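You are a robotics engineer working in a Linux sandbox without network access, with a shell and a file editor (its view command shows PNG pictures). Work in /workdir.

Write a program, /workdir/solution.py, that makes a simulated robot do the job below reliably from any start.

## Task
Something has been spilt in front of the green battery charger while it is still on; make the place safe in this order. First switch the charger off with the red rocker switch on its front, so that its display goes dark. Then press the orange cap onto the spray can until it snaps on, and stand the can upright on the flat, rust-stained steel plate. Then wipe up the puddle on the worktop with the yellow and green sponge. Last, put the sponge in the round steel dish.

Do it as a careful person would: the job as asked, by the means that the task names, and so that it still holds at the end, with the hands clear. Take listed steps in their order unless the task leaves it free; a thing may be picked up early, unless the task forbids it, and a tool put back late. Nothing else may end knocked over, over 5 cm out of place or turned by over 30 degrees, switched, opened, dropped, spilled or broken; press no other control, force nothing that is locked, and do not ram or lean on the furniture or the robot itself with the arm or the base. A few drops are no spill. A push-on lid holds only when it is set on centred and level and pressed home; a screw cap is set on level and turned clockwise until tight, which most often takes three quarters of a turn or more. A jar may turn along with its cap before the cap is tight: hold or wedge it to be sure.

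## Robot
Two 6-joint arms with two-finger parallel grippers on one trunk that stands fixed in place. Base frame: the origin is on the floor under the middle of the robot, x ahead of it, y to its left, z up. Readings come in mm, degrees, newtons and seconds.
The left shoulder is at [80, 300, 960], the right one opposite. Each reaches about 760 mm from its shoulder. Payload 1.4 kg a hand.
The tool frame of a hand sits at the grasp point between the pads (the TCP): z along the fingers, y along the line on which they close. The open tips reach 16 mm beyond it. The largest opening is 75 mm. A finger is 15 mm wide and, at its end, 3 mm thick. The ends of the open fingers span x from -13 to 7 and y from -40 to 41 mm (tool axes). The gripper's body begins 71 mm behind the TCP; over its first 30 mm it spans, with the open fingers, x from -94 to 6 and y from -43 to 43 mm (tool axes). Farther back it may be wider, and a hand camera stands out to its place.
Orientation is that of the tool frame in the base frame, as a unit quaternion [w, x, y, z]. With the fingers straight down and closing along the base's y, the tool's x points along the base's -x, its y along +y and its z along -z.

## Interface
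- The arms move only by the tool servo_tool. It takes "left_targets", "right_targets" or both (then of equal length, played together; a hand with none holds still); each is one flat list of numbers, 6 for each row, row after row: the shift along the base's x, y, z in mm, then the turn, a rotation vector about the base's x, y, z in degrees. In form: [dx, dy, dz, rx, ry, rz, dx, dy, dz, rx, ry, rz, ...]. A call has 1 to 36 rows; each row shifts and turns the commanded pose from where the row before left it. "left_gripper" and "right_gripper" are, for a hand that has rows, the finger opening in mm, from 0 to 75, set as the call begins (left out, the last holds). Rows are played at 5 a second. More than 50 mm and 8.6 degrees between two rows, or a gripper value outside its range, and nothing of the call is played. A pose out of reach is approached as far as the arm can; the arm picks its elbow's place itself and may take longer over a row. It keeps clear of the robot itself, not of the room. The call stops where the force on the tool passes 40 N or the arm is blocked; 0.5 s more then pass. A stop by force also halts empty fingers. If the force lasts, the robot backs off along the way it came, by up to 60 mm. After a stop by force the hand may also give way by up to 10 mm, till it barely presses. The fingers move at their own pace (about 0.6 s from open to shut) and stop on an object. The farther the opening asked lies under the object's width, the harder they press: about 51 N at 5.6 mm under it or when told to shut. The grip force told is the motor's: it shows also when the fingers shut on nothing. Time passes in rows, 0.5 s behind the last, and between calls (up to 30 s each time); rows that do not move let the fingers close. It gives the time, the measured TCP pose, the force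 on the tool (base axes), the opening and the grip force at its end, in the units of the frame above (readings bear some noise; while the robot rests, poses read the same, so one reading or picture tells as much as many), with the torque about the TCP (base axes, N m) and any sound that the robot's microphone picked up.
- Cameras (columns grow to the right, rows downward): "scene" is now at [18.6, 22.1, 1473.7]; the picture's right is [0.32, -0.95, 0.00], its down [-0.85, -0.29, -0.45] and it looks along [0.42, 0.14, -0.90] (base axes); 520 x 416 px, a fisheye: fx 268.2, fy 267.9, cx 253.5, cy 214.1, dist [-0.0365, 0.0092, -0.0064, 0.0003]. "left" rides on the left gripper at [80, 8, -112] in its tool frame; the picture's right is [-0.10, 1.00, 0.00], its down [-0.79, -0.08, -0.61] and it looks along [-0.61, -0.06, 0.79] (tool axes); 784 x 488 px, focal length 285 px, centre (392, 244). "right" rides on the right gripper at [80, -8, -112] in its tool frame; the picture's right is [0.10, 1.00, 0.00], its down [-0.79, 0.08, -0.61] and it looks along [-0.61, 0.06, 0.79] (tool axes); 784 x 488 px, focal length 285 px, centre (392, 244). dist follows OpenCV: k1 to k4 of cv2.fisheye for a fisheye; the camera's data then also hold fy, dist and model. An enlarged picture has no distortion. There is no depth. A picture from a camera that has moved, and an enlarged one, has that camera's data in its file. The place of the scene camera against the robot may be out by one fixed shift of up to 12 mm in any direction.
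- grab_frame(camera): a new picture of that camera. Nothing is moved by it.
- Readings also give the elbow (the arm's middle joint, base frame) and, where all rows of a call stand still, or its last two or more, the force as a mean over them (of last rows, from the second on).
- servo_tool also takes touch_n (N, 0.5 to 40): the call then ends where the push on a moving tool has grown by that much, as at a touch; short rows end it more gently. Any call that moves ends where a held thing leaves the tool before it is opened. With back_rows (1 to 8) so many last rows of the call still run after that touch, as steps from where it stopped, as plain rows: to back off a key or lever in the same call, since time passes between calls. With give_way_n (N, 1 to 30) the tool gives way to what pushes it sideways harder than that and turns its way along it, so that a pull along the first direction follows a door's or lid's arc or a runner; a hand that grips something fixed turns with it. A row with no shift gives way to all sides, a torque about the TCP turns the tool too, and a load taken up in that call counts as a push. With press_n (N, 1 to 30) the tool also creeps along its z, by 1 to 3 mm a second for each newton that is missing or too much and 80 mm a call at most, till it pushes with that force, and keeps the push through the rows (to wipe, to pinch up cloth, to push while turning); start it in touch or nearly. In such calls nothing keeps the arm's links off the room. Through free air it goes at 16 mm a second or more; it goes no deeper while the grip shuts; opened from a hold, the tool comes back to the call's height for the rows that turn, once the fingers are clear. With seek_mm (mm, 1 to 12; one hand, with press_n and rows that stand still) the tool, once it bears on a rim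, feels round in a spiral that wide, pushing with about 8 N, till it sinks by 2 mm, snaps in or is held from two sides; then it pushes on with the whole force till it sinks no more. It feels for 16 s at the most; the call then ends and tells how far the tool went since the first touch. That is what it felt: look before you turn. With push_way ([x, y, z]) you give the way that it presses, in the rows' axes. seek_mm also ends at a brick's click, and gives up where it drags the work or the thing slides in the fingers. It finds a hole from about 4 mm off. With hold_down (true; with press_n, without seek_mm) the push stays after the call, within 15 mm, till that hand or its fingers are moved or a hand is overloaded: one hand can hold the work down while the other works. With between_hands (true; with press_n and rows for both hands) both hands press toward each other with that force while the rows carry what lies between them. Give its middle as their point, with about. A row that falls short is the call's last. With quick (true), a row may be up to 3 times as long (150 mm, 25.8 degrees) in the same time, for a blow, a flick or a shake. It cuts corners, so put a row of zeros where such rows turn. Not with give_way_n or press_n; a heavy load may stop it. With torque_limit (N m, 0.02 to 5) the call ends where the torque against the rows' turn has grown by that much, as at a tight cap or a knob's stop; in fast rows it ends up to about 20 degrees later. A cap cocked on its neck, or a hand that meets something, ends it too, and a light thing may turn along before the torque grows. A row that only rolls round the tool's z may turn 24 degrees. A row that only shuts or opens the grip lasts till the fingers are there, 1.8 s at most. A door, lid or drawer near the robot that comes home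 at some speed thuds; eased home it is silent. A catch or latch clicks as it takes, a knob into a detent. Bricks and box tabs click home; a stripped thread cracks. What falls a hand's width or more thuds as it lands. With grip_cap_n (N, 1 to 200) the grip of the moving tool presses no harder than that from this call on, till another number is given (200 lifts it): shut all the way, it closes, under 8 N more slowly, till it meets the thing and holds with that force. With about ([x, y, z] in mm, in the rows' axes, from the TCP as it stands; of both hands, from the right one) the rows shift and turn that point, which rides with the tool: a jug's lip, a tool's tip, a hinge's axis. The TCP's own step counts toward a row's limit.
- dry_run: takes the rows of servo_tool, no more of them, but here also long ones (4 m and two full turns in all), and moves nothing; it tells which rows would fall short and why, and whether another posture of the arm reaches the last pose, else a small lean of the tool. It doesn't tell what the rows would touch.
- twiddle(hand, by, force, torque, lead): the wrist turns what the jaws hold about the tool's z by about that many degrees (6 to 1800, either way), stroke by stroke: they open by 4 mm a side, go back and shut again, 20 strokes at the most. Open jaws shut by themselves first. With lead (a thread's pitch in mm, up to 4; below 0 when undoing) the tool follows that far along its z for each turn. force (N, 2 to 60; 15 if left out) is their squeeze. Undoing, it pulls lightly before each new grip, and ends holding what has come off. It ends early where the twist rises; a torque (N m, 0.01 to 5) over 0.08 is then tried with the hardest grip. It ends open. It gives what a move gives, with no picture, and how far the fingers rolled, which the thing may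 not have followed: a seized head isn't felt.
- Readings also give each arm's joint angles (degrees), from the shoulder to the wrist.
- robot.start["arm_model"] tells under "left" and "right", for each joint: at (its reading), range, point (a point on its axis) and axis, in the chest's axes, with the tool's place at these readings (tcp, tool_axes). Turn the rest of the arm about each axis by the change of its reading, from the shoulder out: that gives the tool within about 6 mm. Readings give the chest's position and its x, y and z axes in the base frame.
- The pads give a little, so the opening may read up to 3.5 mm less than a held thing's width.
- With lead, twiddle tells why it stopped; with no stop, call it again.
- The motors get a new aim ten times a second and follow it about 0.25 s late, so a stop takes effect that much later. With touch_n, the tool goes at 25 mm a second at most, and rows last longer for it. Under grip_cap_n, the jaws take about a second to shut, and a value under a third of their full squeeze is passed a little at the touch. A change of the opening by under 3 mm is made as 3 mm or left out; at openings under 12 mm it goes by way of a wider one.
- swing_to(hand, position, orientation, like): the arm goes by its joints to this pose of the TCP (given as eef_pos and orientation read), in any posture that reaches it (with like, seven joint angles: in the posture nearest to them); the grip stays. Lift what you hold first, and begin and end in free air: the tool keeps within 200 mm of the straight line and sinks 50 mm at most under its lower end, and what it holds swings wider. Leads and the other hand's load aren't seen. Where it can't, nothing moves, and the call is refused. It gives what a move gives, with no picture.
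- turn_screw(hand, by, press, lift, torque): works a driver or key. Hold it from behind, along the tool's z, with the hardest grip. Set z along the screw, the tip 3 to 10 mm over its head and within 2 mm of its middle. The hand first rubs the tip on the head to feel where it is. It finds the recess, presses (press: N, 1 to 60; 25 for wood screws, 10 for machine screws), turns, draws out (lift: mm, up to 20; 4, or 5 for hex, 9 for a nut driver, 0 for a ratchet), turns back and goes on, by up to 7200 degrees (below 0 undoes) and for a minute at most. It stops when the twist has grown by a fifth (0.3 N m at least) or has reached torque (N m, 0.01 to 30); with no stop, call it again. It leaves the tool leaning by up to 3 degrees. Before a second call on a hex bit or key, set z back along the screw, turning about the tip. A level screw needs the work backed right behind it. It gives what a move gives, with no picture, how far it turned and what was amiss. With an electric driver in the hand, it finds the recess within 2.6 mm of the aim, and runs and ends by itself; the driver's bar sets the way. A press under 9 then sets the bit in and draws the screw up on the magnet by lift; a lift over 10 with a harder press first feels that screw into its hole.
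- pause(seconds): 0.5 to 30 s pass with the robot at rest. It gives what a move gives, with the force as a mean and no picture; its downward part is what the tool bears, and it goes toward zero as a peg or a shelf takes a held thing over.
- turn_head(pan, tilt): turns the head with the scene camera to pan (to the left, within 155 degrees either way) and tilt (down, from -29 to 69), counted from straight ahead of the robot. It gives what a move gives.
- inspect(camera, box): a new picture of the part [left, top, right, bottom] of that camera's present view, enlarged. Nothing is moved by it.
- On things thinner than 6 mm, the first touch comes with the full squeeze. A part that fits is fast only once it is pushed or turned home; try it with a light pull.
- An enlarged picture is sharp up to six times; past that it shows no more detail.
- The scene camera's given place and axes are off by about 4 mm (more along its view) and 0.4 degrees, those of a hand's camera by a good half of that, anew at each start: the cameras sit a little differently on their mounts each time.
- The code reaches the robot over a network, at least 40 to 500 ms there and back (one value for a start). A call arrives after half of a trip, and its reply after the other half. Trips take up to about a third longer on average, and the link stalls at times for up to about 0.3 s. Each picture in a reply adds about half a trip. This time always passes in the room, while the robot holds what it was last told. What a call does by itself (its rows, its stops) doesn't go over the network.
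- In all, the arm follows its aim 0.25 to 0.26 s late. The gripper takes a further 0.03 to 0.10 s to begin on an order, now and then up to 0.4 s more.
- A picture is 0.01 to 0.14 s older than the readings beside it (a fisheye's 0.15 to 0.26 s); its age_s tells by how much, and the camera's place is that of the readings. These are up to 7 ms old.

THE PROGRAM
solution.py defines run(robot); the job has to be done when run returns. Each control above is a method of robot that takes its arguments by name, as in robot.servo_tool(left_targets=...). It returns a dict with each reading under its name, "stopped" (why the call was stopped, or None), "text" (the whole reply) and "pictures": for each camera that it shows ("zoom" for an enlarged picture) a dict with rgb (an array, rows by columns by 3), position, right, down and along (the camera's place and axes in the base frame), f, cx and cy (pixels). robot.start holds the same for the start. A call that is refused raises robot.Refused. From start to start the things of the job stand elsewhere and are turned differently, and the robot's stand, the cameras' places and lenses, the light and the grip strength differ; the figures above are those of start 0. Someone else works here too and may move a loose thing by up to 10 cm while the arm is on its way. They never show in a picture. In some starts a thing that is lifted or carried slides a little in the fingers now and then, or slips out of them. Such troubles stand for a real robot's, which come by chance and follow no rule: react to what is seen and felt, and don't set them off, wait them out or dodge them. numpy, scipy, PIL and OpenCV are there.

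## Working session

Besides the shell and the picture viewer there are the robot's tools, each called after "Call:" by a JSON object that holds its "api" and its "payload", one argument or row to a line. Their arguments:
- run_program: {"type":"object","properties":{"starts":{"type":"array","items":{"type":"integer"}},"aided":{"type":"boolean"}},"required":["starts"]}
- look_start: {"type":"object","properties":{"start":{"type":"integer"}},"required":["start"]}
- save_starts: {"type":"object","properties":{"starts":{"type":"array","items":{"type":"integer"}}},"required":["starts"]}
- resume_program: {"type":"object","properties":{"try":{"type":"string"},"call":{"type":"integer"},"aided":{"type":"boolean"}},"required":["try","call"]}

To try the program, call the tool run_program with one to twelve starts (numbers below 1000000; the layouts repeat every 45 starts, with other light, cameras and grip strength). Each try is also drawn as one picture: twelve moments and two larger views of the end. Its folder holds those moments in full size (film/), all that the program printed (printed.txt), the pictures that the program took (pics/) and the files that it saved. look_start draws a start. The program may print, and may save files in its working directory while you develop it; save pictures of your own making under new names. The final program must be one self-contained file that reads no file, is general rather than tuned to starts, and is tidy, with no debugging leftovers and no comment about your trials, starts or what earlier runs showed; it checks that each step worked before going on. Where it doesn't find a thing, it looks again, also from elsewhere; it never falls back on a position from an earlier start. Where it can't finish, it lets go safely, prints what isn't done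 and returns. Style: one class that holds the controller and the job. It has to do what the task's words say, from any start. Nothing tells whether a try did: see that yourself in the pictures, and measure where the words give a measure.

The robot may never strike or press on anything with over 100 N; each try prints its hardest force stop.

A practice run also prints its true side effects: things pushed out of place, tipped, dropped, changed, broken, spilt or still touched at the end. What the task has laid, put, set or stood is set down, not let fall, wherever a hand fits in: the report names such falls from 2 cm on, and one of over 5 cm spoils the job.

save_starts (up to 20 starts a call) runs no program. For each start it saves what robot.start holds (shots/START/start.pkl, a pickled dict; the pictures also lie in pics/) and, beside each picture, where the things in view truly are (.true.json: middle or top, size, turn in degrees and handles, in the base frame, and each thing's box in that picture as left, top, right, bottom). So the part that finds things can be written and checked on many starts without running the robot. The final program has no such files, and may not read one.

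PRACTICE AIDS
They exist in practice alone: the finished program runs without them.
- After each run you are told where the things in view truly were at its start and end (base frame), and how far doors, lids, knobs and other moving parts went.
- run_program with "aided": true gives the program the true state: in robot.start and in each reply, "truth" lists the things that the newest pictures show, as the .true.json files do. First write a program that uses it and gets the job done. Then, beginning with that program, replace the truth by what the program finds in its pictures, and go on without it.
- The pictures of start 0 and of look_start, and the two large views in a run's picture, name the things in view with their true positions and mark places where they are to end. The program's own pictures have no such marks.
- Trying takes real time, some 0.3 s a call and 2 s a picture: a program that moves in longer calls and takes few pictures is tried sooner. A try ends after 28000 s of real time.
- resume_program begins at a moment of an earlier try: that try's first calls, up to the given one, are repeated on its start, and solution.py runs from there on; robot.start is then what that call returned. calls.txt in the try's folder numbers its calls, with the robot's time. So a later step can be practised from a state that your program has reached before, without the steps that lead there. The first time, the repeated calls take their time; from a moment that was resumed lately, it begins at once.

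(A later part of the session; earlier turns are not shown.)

```bash
cd /workdir; ls dev runs | head -100; wc -l dev/p*.py; cat dev/p6_job.py
```

```text
dev:
an1.py
an10.py
an11.py
an12.py
an13.py
an14.py
an15.py
an16.py
an17.py
an2.py
an3.py
an4.py
an5.py
an6.py
an7.py
an8.py
an9.py
base.py
build.sh
dbg.py
e1.py
e10.py
e2.py
e3.py
e4.py
e5.py
e6.py
e7.py
e8.py
e9.py
ed.py
fake.py
lib.py
old_p6.py
p0_head.py
p1_geom.py
p2_vis.py
p3_shapes.py
p4_arm.py
p5_find.py
p6_job.py
sim.py
soft.py
sum.py

runs:
002_start1
005_start0
006_start0
007_start0
007_start2
007_start6
008_start10
008_start17
008_start22
008_start27
008_start28
008_start33
008_start35
008_start39
008_start5
008_start9
009_start0
010_start0
011_start0
012_start0
013_start0
014_start0
015_start0
016_start0
017_start0
018_start1
018_start12
018_start30
019_start30
020_start1
020_start2
020_start3
021_start1
021_start12
021_start3
021_start30
021_start7
022_start10
022_start11
022_start4
022_start5
022_start6
022_start7
022_start8
022_start9
023_start4
024_start4
024_start7
024_start9
025_start4
026_start10
026_start11
026_start25
   31 dev/p0_head.py
   66 dev/p1_geom.py
  196 dev/p2_vis.py
   11 dev/p3_shapes.py
  117 dev/p4_arm.py
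  134 dev/p5_find.py
  719 dev/p6_job.py
 1274 total

# ---------------------------------------------------------------- the controller and the job

OUTLINES = {"cap": cap_outline, "can": can_outline, "capped can": capped_can_outline, "rocker": rocker_outline,
            "charger": charger_outline, "plate": plate_outline, "sponge": sponge_outline}
SPOTTERS = {"charger": spot_charger, "can": spot_can, "cap": spot_cap, "capped can": spot_capped_can,
            "plate": spot_plate, "sponge": spot_sponge, "dish": spot_dish}
LOADS = {"cap": CAP_SHAPE[::9], "capped can": CAN_SHAPE[::9], "sponge": SPONGE_SHAPE[::3]}
# By how many degrees a picture may put a thing's lean right, where its outline tells little of that.
TILT_SLACK = {"can": 1.0, "capped can": 0.4}
# The height of each thing's middle, and the radius of a ball that holds it.
BALLS = {"cap": (23, 42), "can": (85, 95), "capped can": (85, 95), "rocker": (0, 25), "charger": (66, 150),
         "plate": (6, 95), "sponge": (16, 60), "dish": (21, 80)}


class Job:
    """Makes the place safe. All poses are kept in the frame in which the scene camera sees the things."""

    def __init__(self, robot):
        self.robot, self.now = robot, robot.start
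        self.things, self.edge, self.puddle = {}, None, None
        self.head_view, self.mounts = None, {}
        self.heard, self.snapped = "", False
        self.dice = np.random.default_rng(0)
        self.load, self.held = dict.fromkeys(SIDE), dict.fromkeys(SIDE)
        self.aim = {hand: self.reading(hand) for hand in SIDE}
        self.force = {hand: np.zeros(3) for hand in SIDE}
        self.senses = {hand: np.zeros(6) for hand in SIDE}
        self.bias = {hand: np.zeros(6) for hand in SIDE}
        self.shift = {hand: np.zeros(3) for hand in SIDE}
        self.skew = {hand: np.eye(3) for hand in SIDE}

    # ------------------------------------------------------------ moving

    def reading(self, hand):
        """The tool's pose as the motors tell it."""
        w, x, y, z = self.now[hand + "_orientation"]
        return np.array(self.now[hand + "_eef_pos"], float), Rotation.from_quat([x, y, z, w]).as_matrix()

    def pose(self, hand):
        """The tool's pose, corrected by what its camera has seen."""
        place, axes = self.reading(hand)
        return place + self.shift[hand], self.skew[hand] @ axes

    def opening(self, hand):
        return self.now[hand + "_opening"]

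    def servo(self, hand, aims, **options):
        """Plays rows that lead the commanded pose through some poses, and keeps track of where that ends."""
        while aims:
            poses = [self.aim[hand]]
            for aim in aims:
                way = step_between(poses[-1], aim)
                poses += zip(*between(poses[-1], aim, int(max(np.linalg.norm(way[:3]) / 45, np.linalg.norm(way[3:]) / 8)) + 1))
            rows = np.array([step_between(*pair) for pair in zip(poses, poses[1:37])]).round(4)
            self.now = self.robot.servo_tool(**{hand + "_targets": rows.ravel().tolist()}, **options)
            self.heard += str(self.now.get("heard", ""))
            self.aim[hand], aims = poses[len(rows)], poses[len(rows) + 1:]
            short = re.search(r"out of reach.*?row (\d+).*?short by ([\d.]+) mm and ([\d.]+) deg", self.now["text"])
            if self.now["stopped"]:
                self.aim[hand] = self.reading(hand)
                lost = re.search(r"row (\d+).*left the tool", self.now["stopped"])
                if lost and self.gripping(hand):
                    aims = poses[int(lost[1]) + 1:]
                elif rows.any():
                    raise RuntimeError(f"the {hand} arm was stopped ({self.now['stopped']})")
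            elif short:
                row, (place, axes) = rows[int(short[1]) - 1], poses[int(short[1])]
                share = min((float(short[2]) + float(short[3])) / (np.linalg.norm(row.reshape(2, 3), axis=1).sum() + 0.1), 1)
                self.aim[hand] = place - share * row[:3], turn(-share * row[3:]) @ axes
                raise RuntimeError(f"the {hand} arm does not reach so far")

    def grip(self, hand, opening):
        self.servo(hand, [self.aim[hand]] * 5, **{hand + "_gripper": opening})

    def follow(self, hand, path):
        """Leads the tool through poses, a row for each, exerting the force that goes with each."""
        old, aims, bias = self.reading(hand), [], self.bias[hand]
        for place, axes, force in path:
            new = place - self.shift[hand], self.skew[hand].T @ axes
            self.senses[hand] = np.clip(self.senses[hand] + joint_turns(hand, old, new) / 0.3, -1, 1)
            aims.append(aim_for(hand, new[0] + bias[:3], turn(bias[3:]) @ new[1], force, self.senses[hand]))
            old = new
        self.force[hand] = np.zeros(3)
        self.servo(hand, aims)
        self.force[hand] = np.array(path[-1][2], float)

    def line(self, hand, start, goal, step):
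        """The straight path between two poses, by so many mm a row."""
        way = step_between(start, goal)
        count = int(max(np.linalg.norm(way[:3]), 4.2 * np.linalg.norm(way[3:])) / step) + 1
        return [(*pose, self.force[hand]) for pose in zip(*between(start, goal, count))]

    def move(self, hand, place, axes=None, step=30.0):
        here = self.pose(hand)
        self.follow(hand, self.line(hand, here, (place, here[1] if axes is None else axes), step))

    def settle(self, hand, place, axes, way, within=1.8, step=15.0):
        """Comes to a pose along a direction; on a miss it comes again the same way, so that friction acts the same."""
        run_up = place - 14 * way, axes
        for _ in range(4):
            path = self.line(hand, self.pose(hand), run_up, step)
            self.follow(hand, path + self.line(hand, run_up, (place, axes), 6))
            miss = step_between(self.pose(hand), (place, axes))
            if np.linalg.norm(miss[:3]) < within and np.linalg.norm(miss[3:]) < 0.6 * within:
                return
            self.bias[hand] = np.clip(self.bias[hand] + 0.9 * miss, -BIAS_LIMIT, BIAS_LIMIT)
        if np.linalg.norm(miss[:3]) > within + 7:
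            raise RuntimeError(f"the {hand} hand does not get to its place")

    def press(self, hand, way, depth, force):
        """Goes a few mm along a direction, builds up a force there without losing the pose, and eases off."""
        place, axes = self.pose(hand)
        path = [(place + d * way, axes, self.force[hand]) for d in np.linspace(0, depth, int(depth / 4) + 2)[1:]]
        shares = np.r_[np.arange(1, 13) / 12, 1, 1, 1, np.arange(8)[::-1] / 8]
        starts = np.where(np.arange(len(shares)) < 12, 1 - shares, 0)[:, None] * self.force[hand]
        self.heard = ""
        self.follow(hand, path + [(place + depth * way, axes, f) for f in starts + shares[:, None] * force * way])

    def obstacles(self, *left_out):
        found = {"worktop": [solid([self.edge + 500, 0], 0, size=(1000, 3000))]}
        for name, (place, axes) in self.things.items():
            found[name] = solids_of(name, place, heading(axes[:, 0]))
        return [obstacle for name in found if name not in left_out for obstacle in found[name]]

    def spheres(self, hand):
        """Spheres in tool axes that cover the hand and what it holds."""
        spheres = hand_spheres(hand, self.opening(hand))
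        if not self.load[hand]:
            return spheres
        points = self.held[hand][0] + LOADS[self.load[hand]] @ self.held[hand][1].T
        return np.vstack([spheres, np.c_[points, np.zeros(len(points))]])

    def room(self, hand, places, axes):
        return arm_posture(hand, places - self.shift[hand], axes)[3]

    def radial(self, hand, place):
        return heading(place - self.shift[hand] - arm_foot(hand))

    def eased(self, hand, place, axes):
        """A pose on the way to the work, turned as little as it takes to give the joints room."""
        turns = grid(np.arange(0, 21, 4), np.arange(-16, 17, 4)) @ np.array([level(self.radial(hand, place) - 90), UP])
        frames = turn(turns) @ axes
        gap = clearance(hand, np.tile(place, (len(frames), 1)), frames, self.spheres(hand), self.obstacles())
        score = np.minimum(self.room(hand, place, frames), 16) + np.minimum(gap, 20) - 0.3 * np.linalg.norm(turns, axis=1)
        return place, frames[np.argmax(score)]

    def travel(self, hand, place, axes, step=30.0):
        """Goes to a pose by the two stops that keep the hand and its load best clear of everything and in reach."""
        ends, obstacles, spheres = (self.pose(hand), (place, axes)), self.obstacles(), self.spheres(hand)

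        def stops(detour):
            return [(p + row[:3], turn(row[3:]) @ a) for (p, a), row in zip(ends, detour) if row.any()] + [ends[1]]

        def cost(detour):
            legs = list(zip([ends[0], *stops(detour)], stops(detour)))
            lengths = np.array([np.linalg.norm(step_between(*leg) * [1, 1, 1, 3, 3, 3]) for leg in legs])
            counts = np.int32(lengths / 15) + 1
            places, frames = (np.vstack(part) for part in zip(*(between(*leg, n) for leg, n in zip(legs, counts))))
            tight = np.maximum(40 - clearance(hand, places, frames, spheres, obstacles), 0) / 13
            short = np.maximum(14 - self.room(hand, places, frames), 0) / 4
            return 60 * len(legs) + np.repeat(lengths / counts, counts) @ (1 + tight ** 4 + short ** 4)

        heights = np.array([end[0][2] for end in ends])
        detours = [np.zeros((2, 6))]
        for rise, back in grid([0, 30, 60, 100, 150, 200], [0, 50, 110]):
            shifts = np.outer(max(heights.max(), heights.min() + rise) - heights, UP)
            detours.append(np.c_[shifts - [back * unit(a[:, 2] * [1, 1, 0]) for _, a in ends], np.zeros((2, 3))])
        least, best = min(((cost(detour), detour) for detour in detours), key=lambda pair: pair[0])
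        free = [1, 1, 1, 0, 0, 0.25] if self.load[hand] else [1, 1, 1, 0.25, 0.25, 0.25]
        for count, spread in enumerate(np.linspace(50, 10, 200)):
            detour = best.copy()
            detour[count % 2] += spread * self.dice.standard_normal(6) * free
            least, best = min((least, best), (cost(detour), detour), key=lambda pair: pair[0])
        for stop in stops(best):
            self.settle(hand, *stop, np.zeros(3), 9, step)

    def unfold(self):
        """Brings both hands up from in front of the bench and out of the scene camera's view."""
        x, y, z, w = Rotation.from_matrix(tool_axes(0, 20)).as_quat().tolist()
        for hand, side in SIDE.items():
            self.now = self.robot.swing_to(hand=hand, position=[270, 310 * side, 1000], orientation=[w, x, y, z],
                                           like=[0, -23, 0, 119, 64, 90, 0])
            self.aim[hand] = self.reading(hand)
            self.move(hand, *parking(hand))

    def park(self, hand):
        """Takes the hand out of the scene camera's view, keeping what it holds upright."""
        (place, axes), here = parking(hand), self.pose(hand)
        if self.load[hand]:
            axes = turn([0, 0, heading(axes[:, 1]) - heading(here[1][:, 1])]) @ here[1]
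        if apart(place, here[0]) > 40:
            self.travel(hand, place, axes)

    # ------------------------------------------------------------ seeing

    def turn_head(self, pan, tilt):
        self.now = self.robot.turn_head(pan=pan, tilt=tilt)
        self.head_view = self.robot.grab_frame(camera="scene")["pictures"]["scene"]

    def mount(self, hand):
        """A hand camera's whole view, in tool axes."""
        if hand not in self.mounts:
            place, axes = self.reading(hand)
            pic = self.robot.grab_frame(camera=hand)["pictures"][hand]
            self.mounts[hand] = carried(pic, axes.T, -axes.T @ place)
        return self.mounts[hand]

    def look(self, camera, middle, radius):
        """An enlarged picture of the ball round a point."""
        if camera == "scene":
            view = self.head_view
        else:
            place, axes = self.pose(camera)
            view = carried(self.mount(camera), axes, place)
        way = unit(middle - view["position"])
        across = unit(np.cross(view["down"], way))
        rim = project(view, middle + ring(radius, 0) @ np.array([across, np.cross(way, across), way]))
        size = np.array(view["rgb"].shape[1::-1])
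        low = np.clip(rim.min(0), 0, size - 40)
        box = [int(v) for v in (*low, *np.clip(rim.max(0), low + 40, size))]
        pic = self.robot.inspect(camera=camera, box=box)["pictures"]["zoom"]
        if camera != "scene":
            pic = carried(pic, self.skew[camera], place - self.skew[camera] @ self.reading(camera)[0])
        return develop(pic)

    def survey(self, *names):
        """Finds everything on the worktop anew; looks on, also from elsewhere, for the things named."""
        found = {}
        for pan, tilt in ((0, 45), (20, 35), (-20, 35)):
            self.turn_head(pan, tilt)
            for aside in (0, 340, -340):
                pic = self.look("scene", np.array([620, aside, WORKTOP + 40]), 260)
                self.edge = self.edge or spot_edge(pic)
                for name, spot in SPOTTERS.items():
                    seen = spot(pic)
                    if seen and (name not in found or seen[2] > found[name][2]):
                        found[name] = seen
            if self.edge and all(name in found for name in names):
                break
        self.things = {name: seen[:2] for name, seen in found.items()}
        for name in names:
            if name not in found:
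                raise RuntimeError(f"the {name} is not to be seen")
        if not self.edge:
            raise RuntimeError("the worktop's edge is not to be seen")

    def raised(self, name, height):
        """Puts right the place of a thing that stands so high over the worktop."""
        (place, axes), eye = self.things[name], self.head_view["position"]
< truncated lines 360-536 >
... 0] - self.radial(hand, cap))
        best = np.argmax(score)
        if score[best] < 2:
            raise RuntimeError("there is no free way to the cap")
        axes, ahead = axes[best], ahead[best]
        self.grip(hand, 75)
        self.travel(hand, *self.eased(hand, hold - 90 * ahead + 35 * UP, axes))
        self.sight(hand, "cap", 36)
        self.settle(hand, *self.eased(hand, hold - 48 * ahead + 6 * UP, axes), ahead, 4)
        self.sight(hand, "cap", 12)
        self.settle(hand, hold, axes, ahead, step=10)
        self.sight(hand, "cap", 8)
        if np.linalg.norm(hold - self.pose(hand)[0]) > 2:
            self.settle(hand, hold, axes, ahead)
        self.take_up(hand, "cap", 0)
        self.move(hand, hold + 25 * UP, step=10)
        self.check_held(hand)

    def align_cap(self, hand, span):
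        """Measures the held cap and the can in one picture; gives the height of the cap's rim on the can."""
        can = self.things["can"]
        pic = self.look(hand, can[0] + 125 * UP, 95 + span)
        self.check_held(hand, pic)
        self.register(hand, "can", self.measure(pic, "can", *can, span))
        return self.held_pose(hand)[0][2] - can[0][2]

    def snap_cap(self, hand):
        """Sets the held cap on the can, centred and level, and presses it until it snaps."""
        can = self.things["can"][0]
        before = can + (CAN_HEIGHT + 20) * UP - 45 * level(self.radial(hand, can))
        self.travel(hand, *self.pose_for_held(hand, before, self.turn_outward(hand, can)), 20)
        self.align_cap(hand, 36)
        self.place_held(hand, can + (CAN_HEIGHT + 6) * UP, 3)
        self.align_cap(hand, 10)
        for force in (20, 23, 26):
            self.place_held(hand, can + (CAP_SEAT + 16) * UP, 2)
            self.align_cap(hand, 10)
            self.place_held(hand, can + (CAP_SEAT + 9) * UP, 1.6)
            self.press(hand, -UP, 7, force)
            if "snap" in self.heard:
                break
        else:
            raise RuntimeError("the cap does not snap on")
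        self.snapped = True
        self.release(hand)

    def cap_can(self, hand="left"):
        if not self.load[hand] and not self.snapped:
            self.survey("can", "cap")
            self.take_cap(hand)
        elif not self.snapped:
            self.survey("can")
        if not self.snapped:
            self.snap_cap(hand)
            self.park(hand)
        self.survey("capped can")

    def take_can(self, hand):
        """Takes the capped can round its body, leaning so that the hand can also bring it over the plate."""
        can, plate = self.things["capped can"][0], self.things["plate"][0] + PLATE_SIZE[2] * UP
        choices = grid(np.arange(-30, 41, 5), np.arange(56, 71, 2))
        axes = np.array([tool_axes(*choice) for choice in choices])
        hold, ahead = can + CAN_GRIP * UP, unit(axes[..., 2] * [1, 1, 0])
        gap = np.min([clearance(hand, hold - back * ahead, axes, hand_spheres(hand, 75), self.obstacles("capped can"))
                      for back in (0, 50)], 0)
        onward = np.array([tool_axes(self.radial(hand, plate), lean) for lean in choices[:, 1]])
        room = np.minimum(self.room(hand, hold + 50 * UP, axes), self.room(hand, plate + (CAN_GRIP + 50) * UP, onward))
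        score = np.minimum(gap, room).clip(None, 25) - 0.02 * np.abs(choices - [self.radial(hand, can), 56]) @ [1, 5]
        best = np.argmax(score)
        if score[best] < 2:
            raise RuntimeError("there is no free way to the can")
        axes, ahead = axes[best], ahead[best]
        self.grip(hand, 75)
        self.travel(hand, hold - 100 * ahead, axes)
        self.sight(hand, "capped can", 36)
        self.settle(hand, hold - 52 * ahead, axes, ahead, 3)
        self.sight(hand, "capped can", 10)
        self.settle(hand, hold, axes, ahead, 2.2, 10)
        self.take_up(hand, "capped can", 0)
        place = self.pose(hand)[0]
        self.follow(hand, [(place, axes, share * CAN_WEIGHT * UP) for share in (0.5, 1)])
        self.settle(hand, place + 30 * UP, axes, np.zeros(3), 6, 6)

    def stand_can(self, hand="left"):
        if self.load[hand]:
            self.survey("plate")
        else:
            self.survey("capped can", "plate")
            self.take_can(hand)
        top = self.things["plate"][0] + PLATE_SIZE[2] * UP
        self.check_held(hand)
        if apart(self.pose(hand)[0], top) > 260:
            self.travel(hand, *self.pose_for_held(hand, top + 18 * UP, self.turn_outward(hand, top)))
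        self.place_held(hand, top + 18 * UP, 4, self.turn_outward(hand, top))
        self.check_held(hand)
        self.set_down(hand, top)
        self.park(hand)
        self.survey("capped can", "plate")
        if apart(self.raised("capped can", PLATE_SIZE[2]), self.things["plate"][0]) > 30:
            raise RuntimeError("the can is not on the plate")

    # ------------------------------------------------------------ the sponge

    def sponge_grasps(self, hand, sponge, choices):
        """Tool poses across a sponge's width, for rows of yaw, lean, side tilt and offset, and their merit."""
        place, angle = sponge[0], heading(sponge[1][:, 0])
        yaw, lean, tilt, offset = choices.T
        frames = (turn(np.outer(yaw + angle, UP)) @ turn(np.outer(tilt, [1, 0, 0]))
                  @ turn(np.outer(-lean, [0, 1, 0])) @ tool_axes(0, 0))
        spheres, obstacles = hand_spheres(hand, 75), self.obstacles("sponge", "worktop")
        lowest = np.min((spheres[:, :3] @ frames.swapaxes(1, 2))[..., 2] - spheres[:, 3], 1)
        height = np.maximum(9 - lowest, SPONGE_GRIP)
        places = place + np.outer(offset, level(angle)) + np.outer(height, UP)
        merit = np.min([clearance(hand, places, frames, spheres, obstacles), self.room(hand, places, frames),
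                        self.room(hand, places + 45 * UP, frames) + 8], 0).clip(None, 25)
        return places, frames, merit - np.abs(np.c_[tilt, wrap(yaw, 180), offset, height - SPONGE_GRIP]) @ [0.35, 0.25, 0.1, 2]

    def working_grasp(self, hand, sponge):
        """The best grasp with which the sponge, kept flat, can also be brought into the dish."""
        choices = grid([-8, 0, 8, 172, 180, 188], np.arange(40, 57, 2), [0], [-14, 0, 14])
        places, frames, merit = self.sponge_grasps(hand, sponge, choices)
        dish = self.things["dish"][0]
        onward = turn(np.outer(self.radial(hand, dish) - np.array([heading(f[:, 2]) for f in frames]), UP))
        over = dish + (onward @ (places - sponge[0])[..., None])[..., 0] + (DISH_HEIGHT + 12) * UP
        merit = np.minimum(merit, self.room(hand, over, onward @ frames))
        return choices[np.argmax(merit)], merit.max()

    def plan_turn(self, hand):
        """A grasp, a place and a turn with which the sponge can be laid so that the hand can work with it."""
        sponge = self.things["sponge"]
        choices = grid(np.add.outer([0, 180], [-14, -7, 0, 7, 14]).ravel(), np.arange(-30, 55, 6),
                       [-15, -10, -5, 0, 5, 10, 15], [-18, 0, 18])
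        merit = self.sponge_grasps(hand, sponge, choices)[2]
        choices = choices[np.argsort(-merit)[:60]]
        merit, plans = np.sort(merit)[::-1][:60], []
        for spot in self.free_spots(sponge[0], 62, "sponge")[:60:4]:
            for yaw in range(-90, 91, 15):
                laid = spot, turn([0, 0, yaw]) @ sponge[1]
                both = np.minimum(merit, self.sponge_grasps(hand, laid, choices)[2] + 3)
                worth = both.max() + min(self.working_grasp(hand, laid)[1], 20) - 0.03 * (apart(spot, sponge[0]) + abs(yaw))
                plans.append((worth, both.max(), choices[np.argmax(both)], spot, yaw))
        if not plans or max(plans, key=lambda plan: plan[0])[1] < -8:
            raise RuntimeError("there is no free way to the sponge")
        return max(plans, key=lambda plan: plan[0])[2:]

    def grasp_sponge(self, hand, choice):
        def grasp():
            return [part[0] for part in self.sponge_grasps(hand, self.things["sponge"], choice[None])[:2]]

        place, axes = grasp()
        self.grip(hand, 75)
        self.travel(hand, *self.eased(hand, place - 35 * axes[:, 2] + 48 * UP, axes))
        self.sight(hand, "sponge", 36)
        place, axes = grasp()
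        self.settle(hand, *self.eased(hand, place - 10 * axes[:, 2] + 26 * UP, axes), -UP, 3)
        self.sight(hand, "sponge", 10)
        self.settle(hand, *grasp(), -UP, 2.5, 8)
        self.take_up(hand, "sponge", 31)
        self.move(hand, self.pose(hand)[0] + 20 * UP, step=10)
        self.check_held(hand)

    def take_sponge(self, hand):
        """Takes the sponge to work with it, after laying it better if the hand cannot take it so as it lies."""
        choice, merit = self.working_grasp(hand, self.things["sponge"])
        if merit < 10:
            choice, spot, yaw = self.plan_turn(hand)
            self.grasp_sponge(hand, choice)
            self.place_held(hand, spot + 15 * UP, 4, yaw)
            self.set_down(hand, spot)
            self.park(hand)
            self.survey("sponge", "dish")
            choice, merit = self.working_grasp(hand, self.things["sponge"])
            if merit < 5:
                raise RuntimeError("the sponge lies badly for the hand")
        self.grasp_sponge(hand, choice)

    def find_wet(self):
        """The wet points of the worktop: the puddle, or what is left of it."""
        near = np.array([self.edge + 130, 0, WORKTOP]) if self.puddle is None else self.puddle.mean(0)
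        pic = self.look("scene", near, 260 if self.puddle is None else 130)
        patches = [patch for patch in wet_points(pic, self.obstacles("worktop")) if 15 < patch.mean(0)[0] - self.edge < 260]
        if self.puddle is None:
            if not patches or len(patches[0]) < 150:
                raise RuntimeError("the puddle is not to be seen")
            near = patches[0].mean(0)
        patches = [patch for patch in patches if apart(patch.mean(0), near) < 100]
        return np.vstack(patches) if patches else None

    def scrub(self, hand, wet):
        """Rubs the sponge to and fro over some points, lane by lane, with a light push."""
        middle = (wet.min(0) + wet.max(0)) / 2
        out, push = level(self.radial(hand, middle)), 4.0
        side = np.cross(UP, out)
        lane, stroke = np.abs((wet - middle) @ np.c_[out, side]).max(0) + [-15, 40]
        place, axes = self.pose_for_held(hand, middle, self.turn_outward(hand, middle))
        spheres, obstacles, stations = self.spheres(hand), self.obstacles("worktop"), []
        for offset in np.linspace(-max(lane, 12), max(lane, 12), max(int(lane / 20) + 2, 3)):
            line = place + offset * out + np.outer(np.arange(-stroke, stroke + 5, 10), side)
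            frames = np.array([axes] * len(line))
            line = line[np.minimum(clearance(hand, line, frames, spheres, obstacles), self.room(hand, line, frames)) > 8]
            stations += [*line, *line[-2::-1]]
        if len(stations) < 3:
            raise RuntimeError("there is no room to wipe")
        self.travel(hand, stations[0] + 25 * UP, axes, 20)
        self.check_held(hand)
        drags = 0.6 * push * uniform_filter1d(unit(np.diff(stations, axis=0, prepend=stations[:1])), 3, axis=0)
        path = [(stations[0] + rise * UP, axes, np.zeros(3)) for rise in (15, 10, 5, 0)]
        path += [(stations[0], axes, -share * push * UP) for share in (0.33, 0.66)]
        path += [(station, axes, drag - push * UP) for station, drag in zip(stations, drags)]
        path += [(stations[-1], axes, share * path[-1][2]) for share in (0.66, 0.33, 0)]
        self.follow(hand, path + [(stations[-1] + rise * UP, axes, np.zeros(3)) for rise in (10, 20, 30)])
        self.check_held(hand)
        self.travel(hand, place - (stroke + 70) * side - 20 * out + 60 * UP, axes, 20)

    def wipe(self, hand="right"):
        self.survey("dish", *[] if self.load[hand] else ["sponge"])
        if self.puddle is None:
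            self.puddle = self.find_wet()
        if not self.load[hand]:
            self.take_sponge(hand)
        wet = self.puddle
        for _ in range(3):
            self.scrub(hand, wet)
            wet = self.find_wet()
            if wet is None:
                return
        raise RuntimeError("the worktop is still wet")

    def stow_sponge(self, hand="right"):
        if not self.load[hand]:
            self.survey("sponge", "dish")
            self.take_sponge(hand)
        dish = self.things["dish"][0]
        self.travel(hand, *self.pose_for_held(hand, dish + (DISH_HEIGHT + 16) * UP, self.turn_outward(hand, dish)), 20)
        self.check_held(hand)
        self.set_down(hand, dish + DISH_FLOOR * UP)
        self.park(hand)
        self.survey("sponge", "dish")
        if apart(self.raised("sponge", DISH_FLOOR), self.things["dish"][0]) > 25:
            raise RuntimeError("the sponge is not in the dish")

    # ------------------------------------------------------------ the whole job

    def regroup(self):
        """After a mishap: notes what the hands still hold and takes them out of the way."""
        for hand in SIDE:
            if self.load[hand] and not self.gripping(hand):
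                self.load[hand] = None
            if not self.load[hand]:
                self.force[hand] = np.zeros(3)
                self.grip(hand, 75)
            self.park(hand)
            self.shift[hand], self.skew[hand] = np.zeros(3), np.eye(3)

    def let_go(self):
        """Sets down what the hands hold on a free part of the worktop."""
        for hand in SIDE:
            if self.load[hand]:
                self.survey()
                for spot in self.free_spots(np.array([self.edge + 90, 150 * SIDE[hand], WORKTOP]), 65)[:1]:
                    self.travel(hand, *self.pose_for_held(hand, spot + 25 * UP, self.turn_outward(hand, spot)))
                    self.set_down(hand, spot)
                    self.park(hand)

    def attempt(self, action):
        """Runs an action and tells whether it went through."""
        try:
            action()
        except (RuntimeError, self.robot.Refused) as trouble:
            print(f"Trouble: {trouble}.")
            return False
        return True

    def run(self):
        steps = {"switch the charger off": self.switch_off, "press the cap onto the can": self.cap_can,
                 "stand the can on the plate": self.stand_can, "wipe up the puddle": self.wipe,
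                 "put the sponge in the dish": self.stow_sponge}
        self.attempt(self.unfold)
        for words, step in list(steps.items()):
            for _ in range(5):
                if self.attempt(step):
                    del steps[words]
                    break
                self.attempt(self.regroup)
            else:
                self.attempt(self.let_go)
                print("Not done: " + "; ".join(steps) + ".")
                return
        print("The job is done.")


def run(robot):
    Job(robot).run()
```

```bash
cd /workdir; sed -n 222,410p dev/p6_job.py
```

```text
        pic = self.robot.inspect(camera=camera, box=box)["pictures"]["zoom"]
        if camera != "scene":
            pic = carried(pic, self.skew[camera], place - self.skew[camera] @ self.reading(camera)[0])
        return develop(pic)

    def survey(self, *names):
        """Finds everything on the worktop anew; looks on, also from elsewhere, for the things named."""
        found = {}
        for pan, tilt in ((0, 45), (20, 35), (-20, 35)):
            self.turn_head(pan, tilt)
            for aside in (0, 340, -340):
                pic = self.look("scene", np.array([620, aside, WORKTOP + 40]), 260)
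                self.edge = self.edge or spot_edge(pic)
                for name, spot in SPOTTERS.items():
                    seen = spot(pic)
                    if seen and (name not in found or seen[2] > found[name][2]):
                        found[name] = seen
            if self.edge and all(name in found for name in names):
                break
        self.things = {name: seen[:2] for name, seen in found.items()}
        for name in names:
            if name not in found:
                raise RuntimeError(f"the {name} is not to be seen")
        if not self.edge:
            raise RuntimeError("the worktop's edge is not to be seen")

    def raised(self, name, height):
        """Puts right the place of a thing that stands so high over the worktop."""
        (place, axes), eye = self.things[name], self.head_view["position"]
        self.things[name] = place + (eye - place) * height / (eye[2] - place[2]), axes
        return self.things[name][0]

    def measure(self, pic, name, place, axes, span, least=0.42):
        """The pose of a thing in a hand camera's picture, sought within span mm of a guess."""
        tilt = TILT_SLACK.get(name, 3) * (1 if span > 12 else 0.4)
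        steps = np.linspace(-span, span, min(int(span), 36) + 1)
        depths = steps[::9] if span > 20 else [0]
        way = unit(place + BALLS[name][0] * axes[:, 2] - pic["position"])
        across = unit(np.cross(pic["down"], way))
        shifts = grid(steps, steps, depths) @ np.array([across, np.cross(way, across), way])
        place, axes, share = fit(pic, OUTLINES[name], place, axes, shifts, (20, 20, 20, tilt, tilt, 3))
        if share < least:
            raise RuntimeError(f"the {name} is not where it was")
        return place, axes

    def register(self, hand, name, seen):
        """Corrects the hand's pose so that a thing which its camera has seen is where it is known to stand."""
        tool = self.pose(hand)[0]
        fix = np.eye(3) if name == "rocker" else swing(seen[1][:, 2], UP)
        self.skew[hand] = fix @ self.skew[hand]
        self.shift[hand] = self.shift[hand] + self.things[name][0] - tool - fix @ (seen[0] - tool)
        self.things[name] = self.things[name][0], fix @ seen[1] if name == "sponge" else self.things[name][1]

    def sight(self, hand, name, span):
        place, axes = self.things[name]
        pic = self.look(hand, place + BALLS[name][0] * UP, BALLS[name][1] + span)
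        self.register(hand, name, self.measure(pic, name, place, axes, span))

    # ------------------------------------------------------------ holding

    def gripping(self, hand):
        return self.opening(hand) > 15 and self.now[hand + "_grip_force"] > 2.5

    def take_up(self, hand, name, opening):
        """Shuts the fingers on a thing."""
        self.grip(hand, opening)
        if not self.gripping(hand):
            raise RuntimeError(f"the fingers did not shut on the {name}")
        self.load[hand] = name
        self.note_held(hand, self.things.pop(name))

    def note_held(self, hand, pose):
        place, axes = self.pose(hand)
        self.held[hand] = axes.T @ (pose[0] - place), axes.T @ pose[1]

    def held_pose(self, hand):
        place, axes = self.pose(hand)
        return place + axes @ self.held[hand][0], axes @ self.held[hand][1]

    def check_held(self, hand, pic=None):
        """Makes sure that the load is still there, and measures how it lies in the fingers where that shows."""
        name, (place, axes) = self.load[hand], self.held_pose(hand)
        if not self.gripping(hand):
            raise RuntimeError(f"the {name} has slipped out of the fingers")
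        if name != "sponge":
            pic = pic or self.look(hand, place + BALLS[name][0] * axes[:, 2], BALLS[name][1] + 14)
            with contextlib.suppress(RuntimeError):
                self.note_held(hand, self.measure(pic, name, place, axes, 14))

    def pose_for_held(self, hand, foot, yaw=0.0):
        """The tool's pose with which its load stands upright at a place, turned by so many degrees."""
        (place, axes), held = self.pose(hand), self.held_pose(hand)
        fix = turn([0, 0, yaw]) @ swing(held[1][:, 2], UP)
        return foot + fix @ (place - held[0]), fix @ axes

    def place_held(self, hand, foot, within, yaw=0.0):
        self.settle(hand, *self.pose_for_held(hand, foot, yaw), -UP, within, 12)

    def turn_outward(self, hand, place):
        """The turn about the vertical that makes the fingers point away from the shoulder at a place."""
        return wrap(self.radial(hand, place) + 90 - heading(self.pose(hand)[1][:, 1]))

    def set_down(self, hand, foot):
        """Lowers the load until it bears on what is under it, lets it go and draws the hand away."""
        self.place_held(hand, foot + 10 * UP, 3.5)
        self.press(hand, -UP, 10, 2.5 if self.load[hand] == "capped can" else 1)
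        self.release(hand)

    def release(self, hand):
        name, pose = self.load[hand], self.held_pose(hand)
        self.grip(hand, 75)
        self.load[hand], self.things[name] = None, pose
        place, axes = self.pose(hand)
        away = 50 * UP if name == "sponge" else -95 * unit(axes[:, 2] * [1, 1, 0])
        self.move(hand, place + away, step=12)

    def free_spots(self, near, radius, *left_out):
        """Dry places on the worktop with so much room round them, the nearest to a point first."""
        spots = grid(self.edge + np.arange(radius + 10, 240, 15), near[1] + np.arange(-150, 151, 15), [WORKTOP])
        gaps = [distance_to(obstacle, spots) for obstacle in self.obstacles("worktop", *left_out)]
        if self.puddle is not None:
            gaps.append(np.linalg.norm(spots[:, None] - self.puddle[::10], axis=2).min(1))
        spots = spots[np.min(gaps, 0) > radius]
        return spots[np.argsort(np.linalg.norm((spots - near)[:, :2], axis=1))]

    # ------------------------------------------------------------ the charger

    def find_rocker(self):
        place, axes = self.things["charger"]
        place = place + axes @ ROCKER_PLACE
        steps = np.arange(-20, 21, 2.0)
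        place, _, share = fit(self.look("scene", place, 70), rocker_outline, place, axes @ turn([0, 12, 0]),
                              grid([0], steps, steps) @ axes.T, (0.01, 20, 20, 0.01, 0.01, 0.01))
        if share < 0.4:
            raise RuntimeError("the rocker switch is not to be seen")
        self.things["rocker"] = place, axes @ turn([0, 12, 0])
        return place, axes

    def press_rocker(self, hand):
        """Presses the lower half of the rocker with the shut fingers until it clicks."""
        rocker, front = self.find_rocker()
        inward, spot = front[:, 0], rocker + front @ [-2, 0, -10]
        choices = grid(np.arange(-20, 51, 5), np.arange(50, 86, 5), np.arange(-100, 101, 20))
        axes = front @ np.array([tool_axes(*choice) for choice in choices])
        fingers = axes[..., 2]
        stations = [spot + 4 * inward - 16 * fingers, spot - 10 * inward - 30 * fingers, spot - 76 * fingers]
        spheres, obstacles = hand_spheres(hand, 0), self.obstacles("charger")
        gap = np.min([clearance(hand, places, axes, spheres, obstacles) for places in stations], 0)
        room = np.minimum(self.room(hand, stations[0], axes), self.room(hand, spot - 136 * fingers, axes))
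        seen = np.mean([in_sight(spot + axes @ [80, 0, -back], np.tile(rocker, (len(axes), 1)), obstacles, margin)
                        for back in (188, 248) for margin in (5, 15)], 0)
        score = np.minimum(gap, room).clip(None, 30) - 0.02 * np.abs(choices[:, 2]) - 8 * (1 - seen)
        score[fingers @ inward < 0.6] = 0
        if score.max() < 3:
            raise RuntimeError("there is no free way to the rocker switch")
        axes = axes[np.argmax(score)]
        touching = spot - 16 * axes[:, 2]
        self.grip(hand, 0)
        self.travel(hand, touching - 120 * axes[:, 2], axes)
        self.sight(hand, "rocker", 36)
        for dip, force in ((14, 8), (20, 10), (10, 11)):
            way = front @ turn([0, dip, 0])[:, 0]
            self.settle(hand, touching - 60 * axes[:, 2], axes, axes[:, 2], 4)
            self.sight(hand, "rocker", 12)
            self.settle(hand, touching - 10 * way, axes, way)
            self.press(hand, way, 14, force)
            self.move(hand, touching - 20 * way, axes)
            if "click" in self.heard:
                break
        self.move(hand, touching - 100 * axes[:, 2], axes)

    def display_glow(self, hand):
        """How much of the display glows, seen from far to the left, where the can hides the least of it."""
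        self.travel(hand, *self.eased(hand, np.array([290.0, 570.0, 1100.0]), tool_axes(-15, 66)))
        self.grip(hand, 75)
        place, axes = self.things["charger"]
        pic = self.look(hand, place + BALLS["charger"][0] * UP, 250)
        seen = self.measure(pic, "charger", place, axes, 100, 0.25)
        free = in_sight(pic["position"], place + DIGITS @ axes.T, self.obstacles("charger"), 8)
        if free.mean() < 0.2:
            raise RuntimeError("the display is hidden")
        return coverage(pic, "glow", seen[0] + DIGITS[free] @ seen[1].T)

    def switch_off(self, hand="left"):
        self.survey("charger", "can", "cap")
        self.press_rocker(hand)
        if self.display_glow(hand) > 0.04:
            raise RuntimeError("the display is still lit")
        self.park(hand)
```

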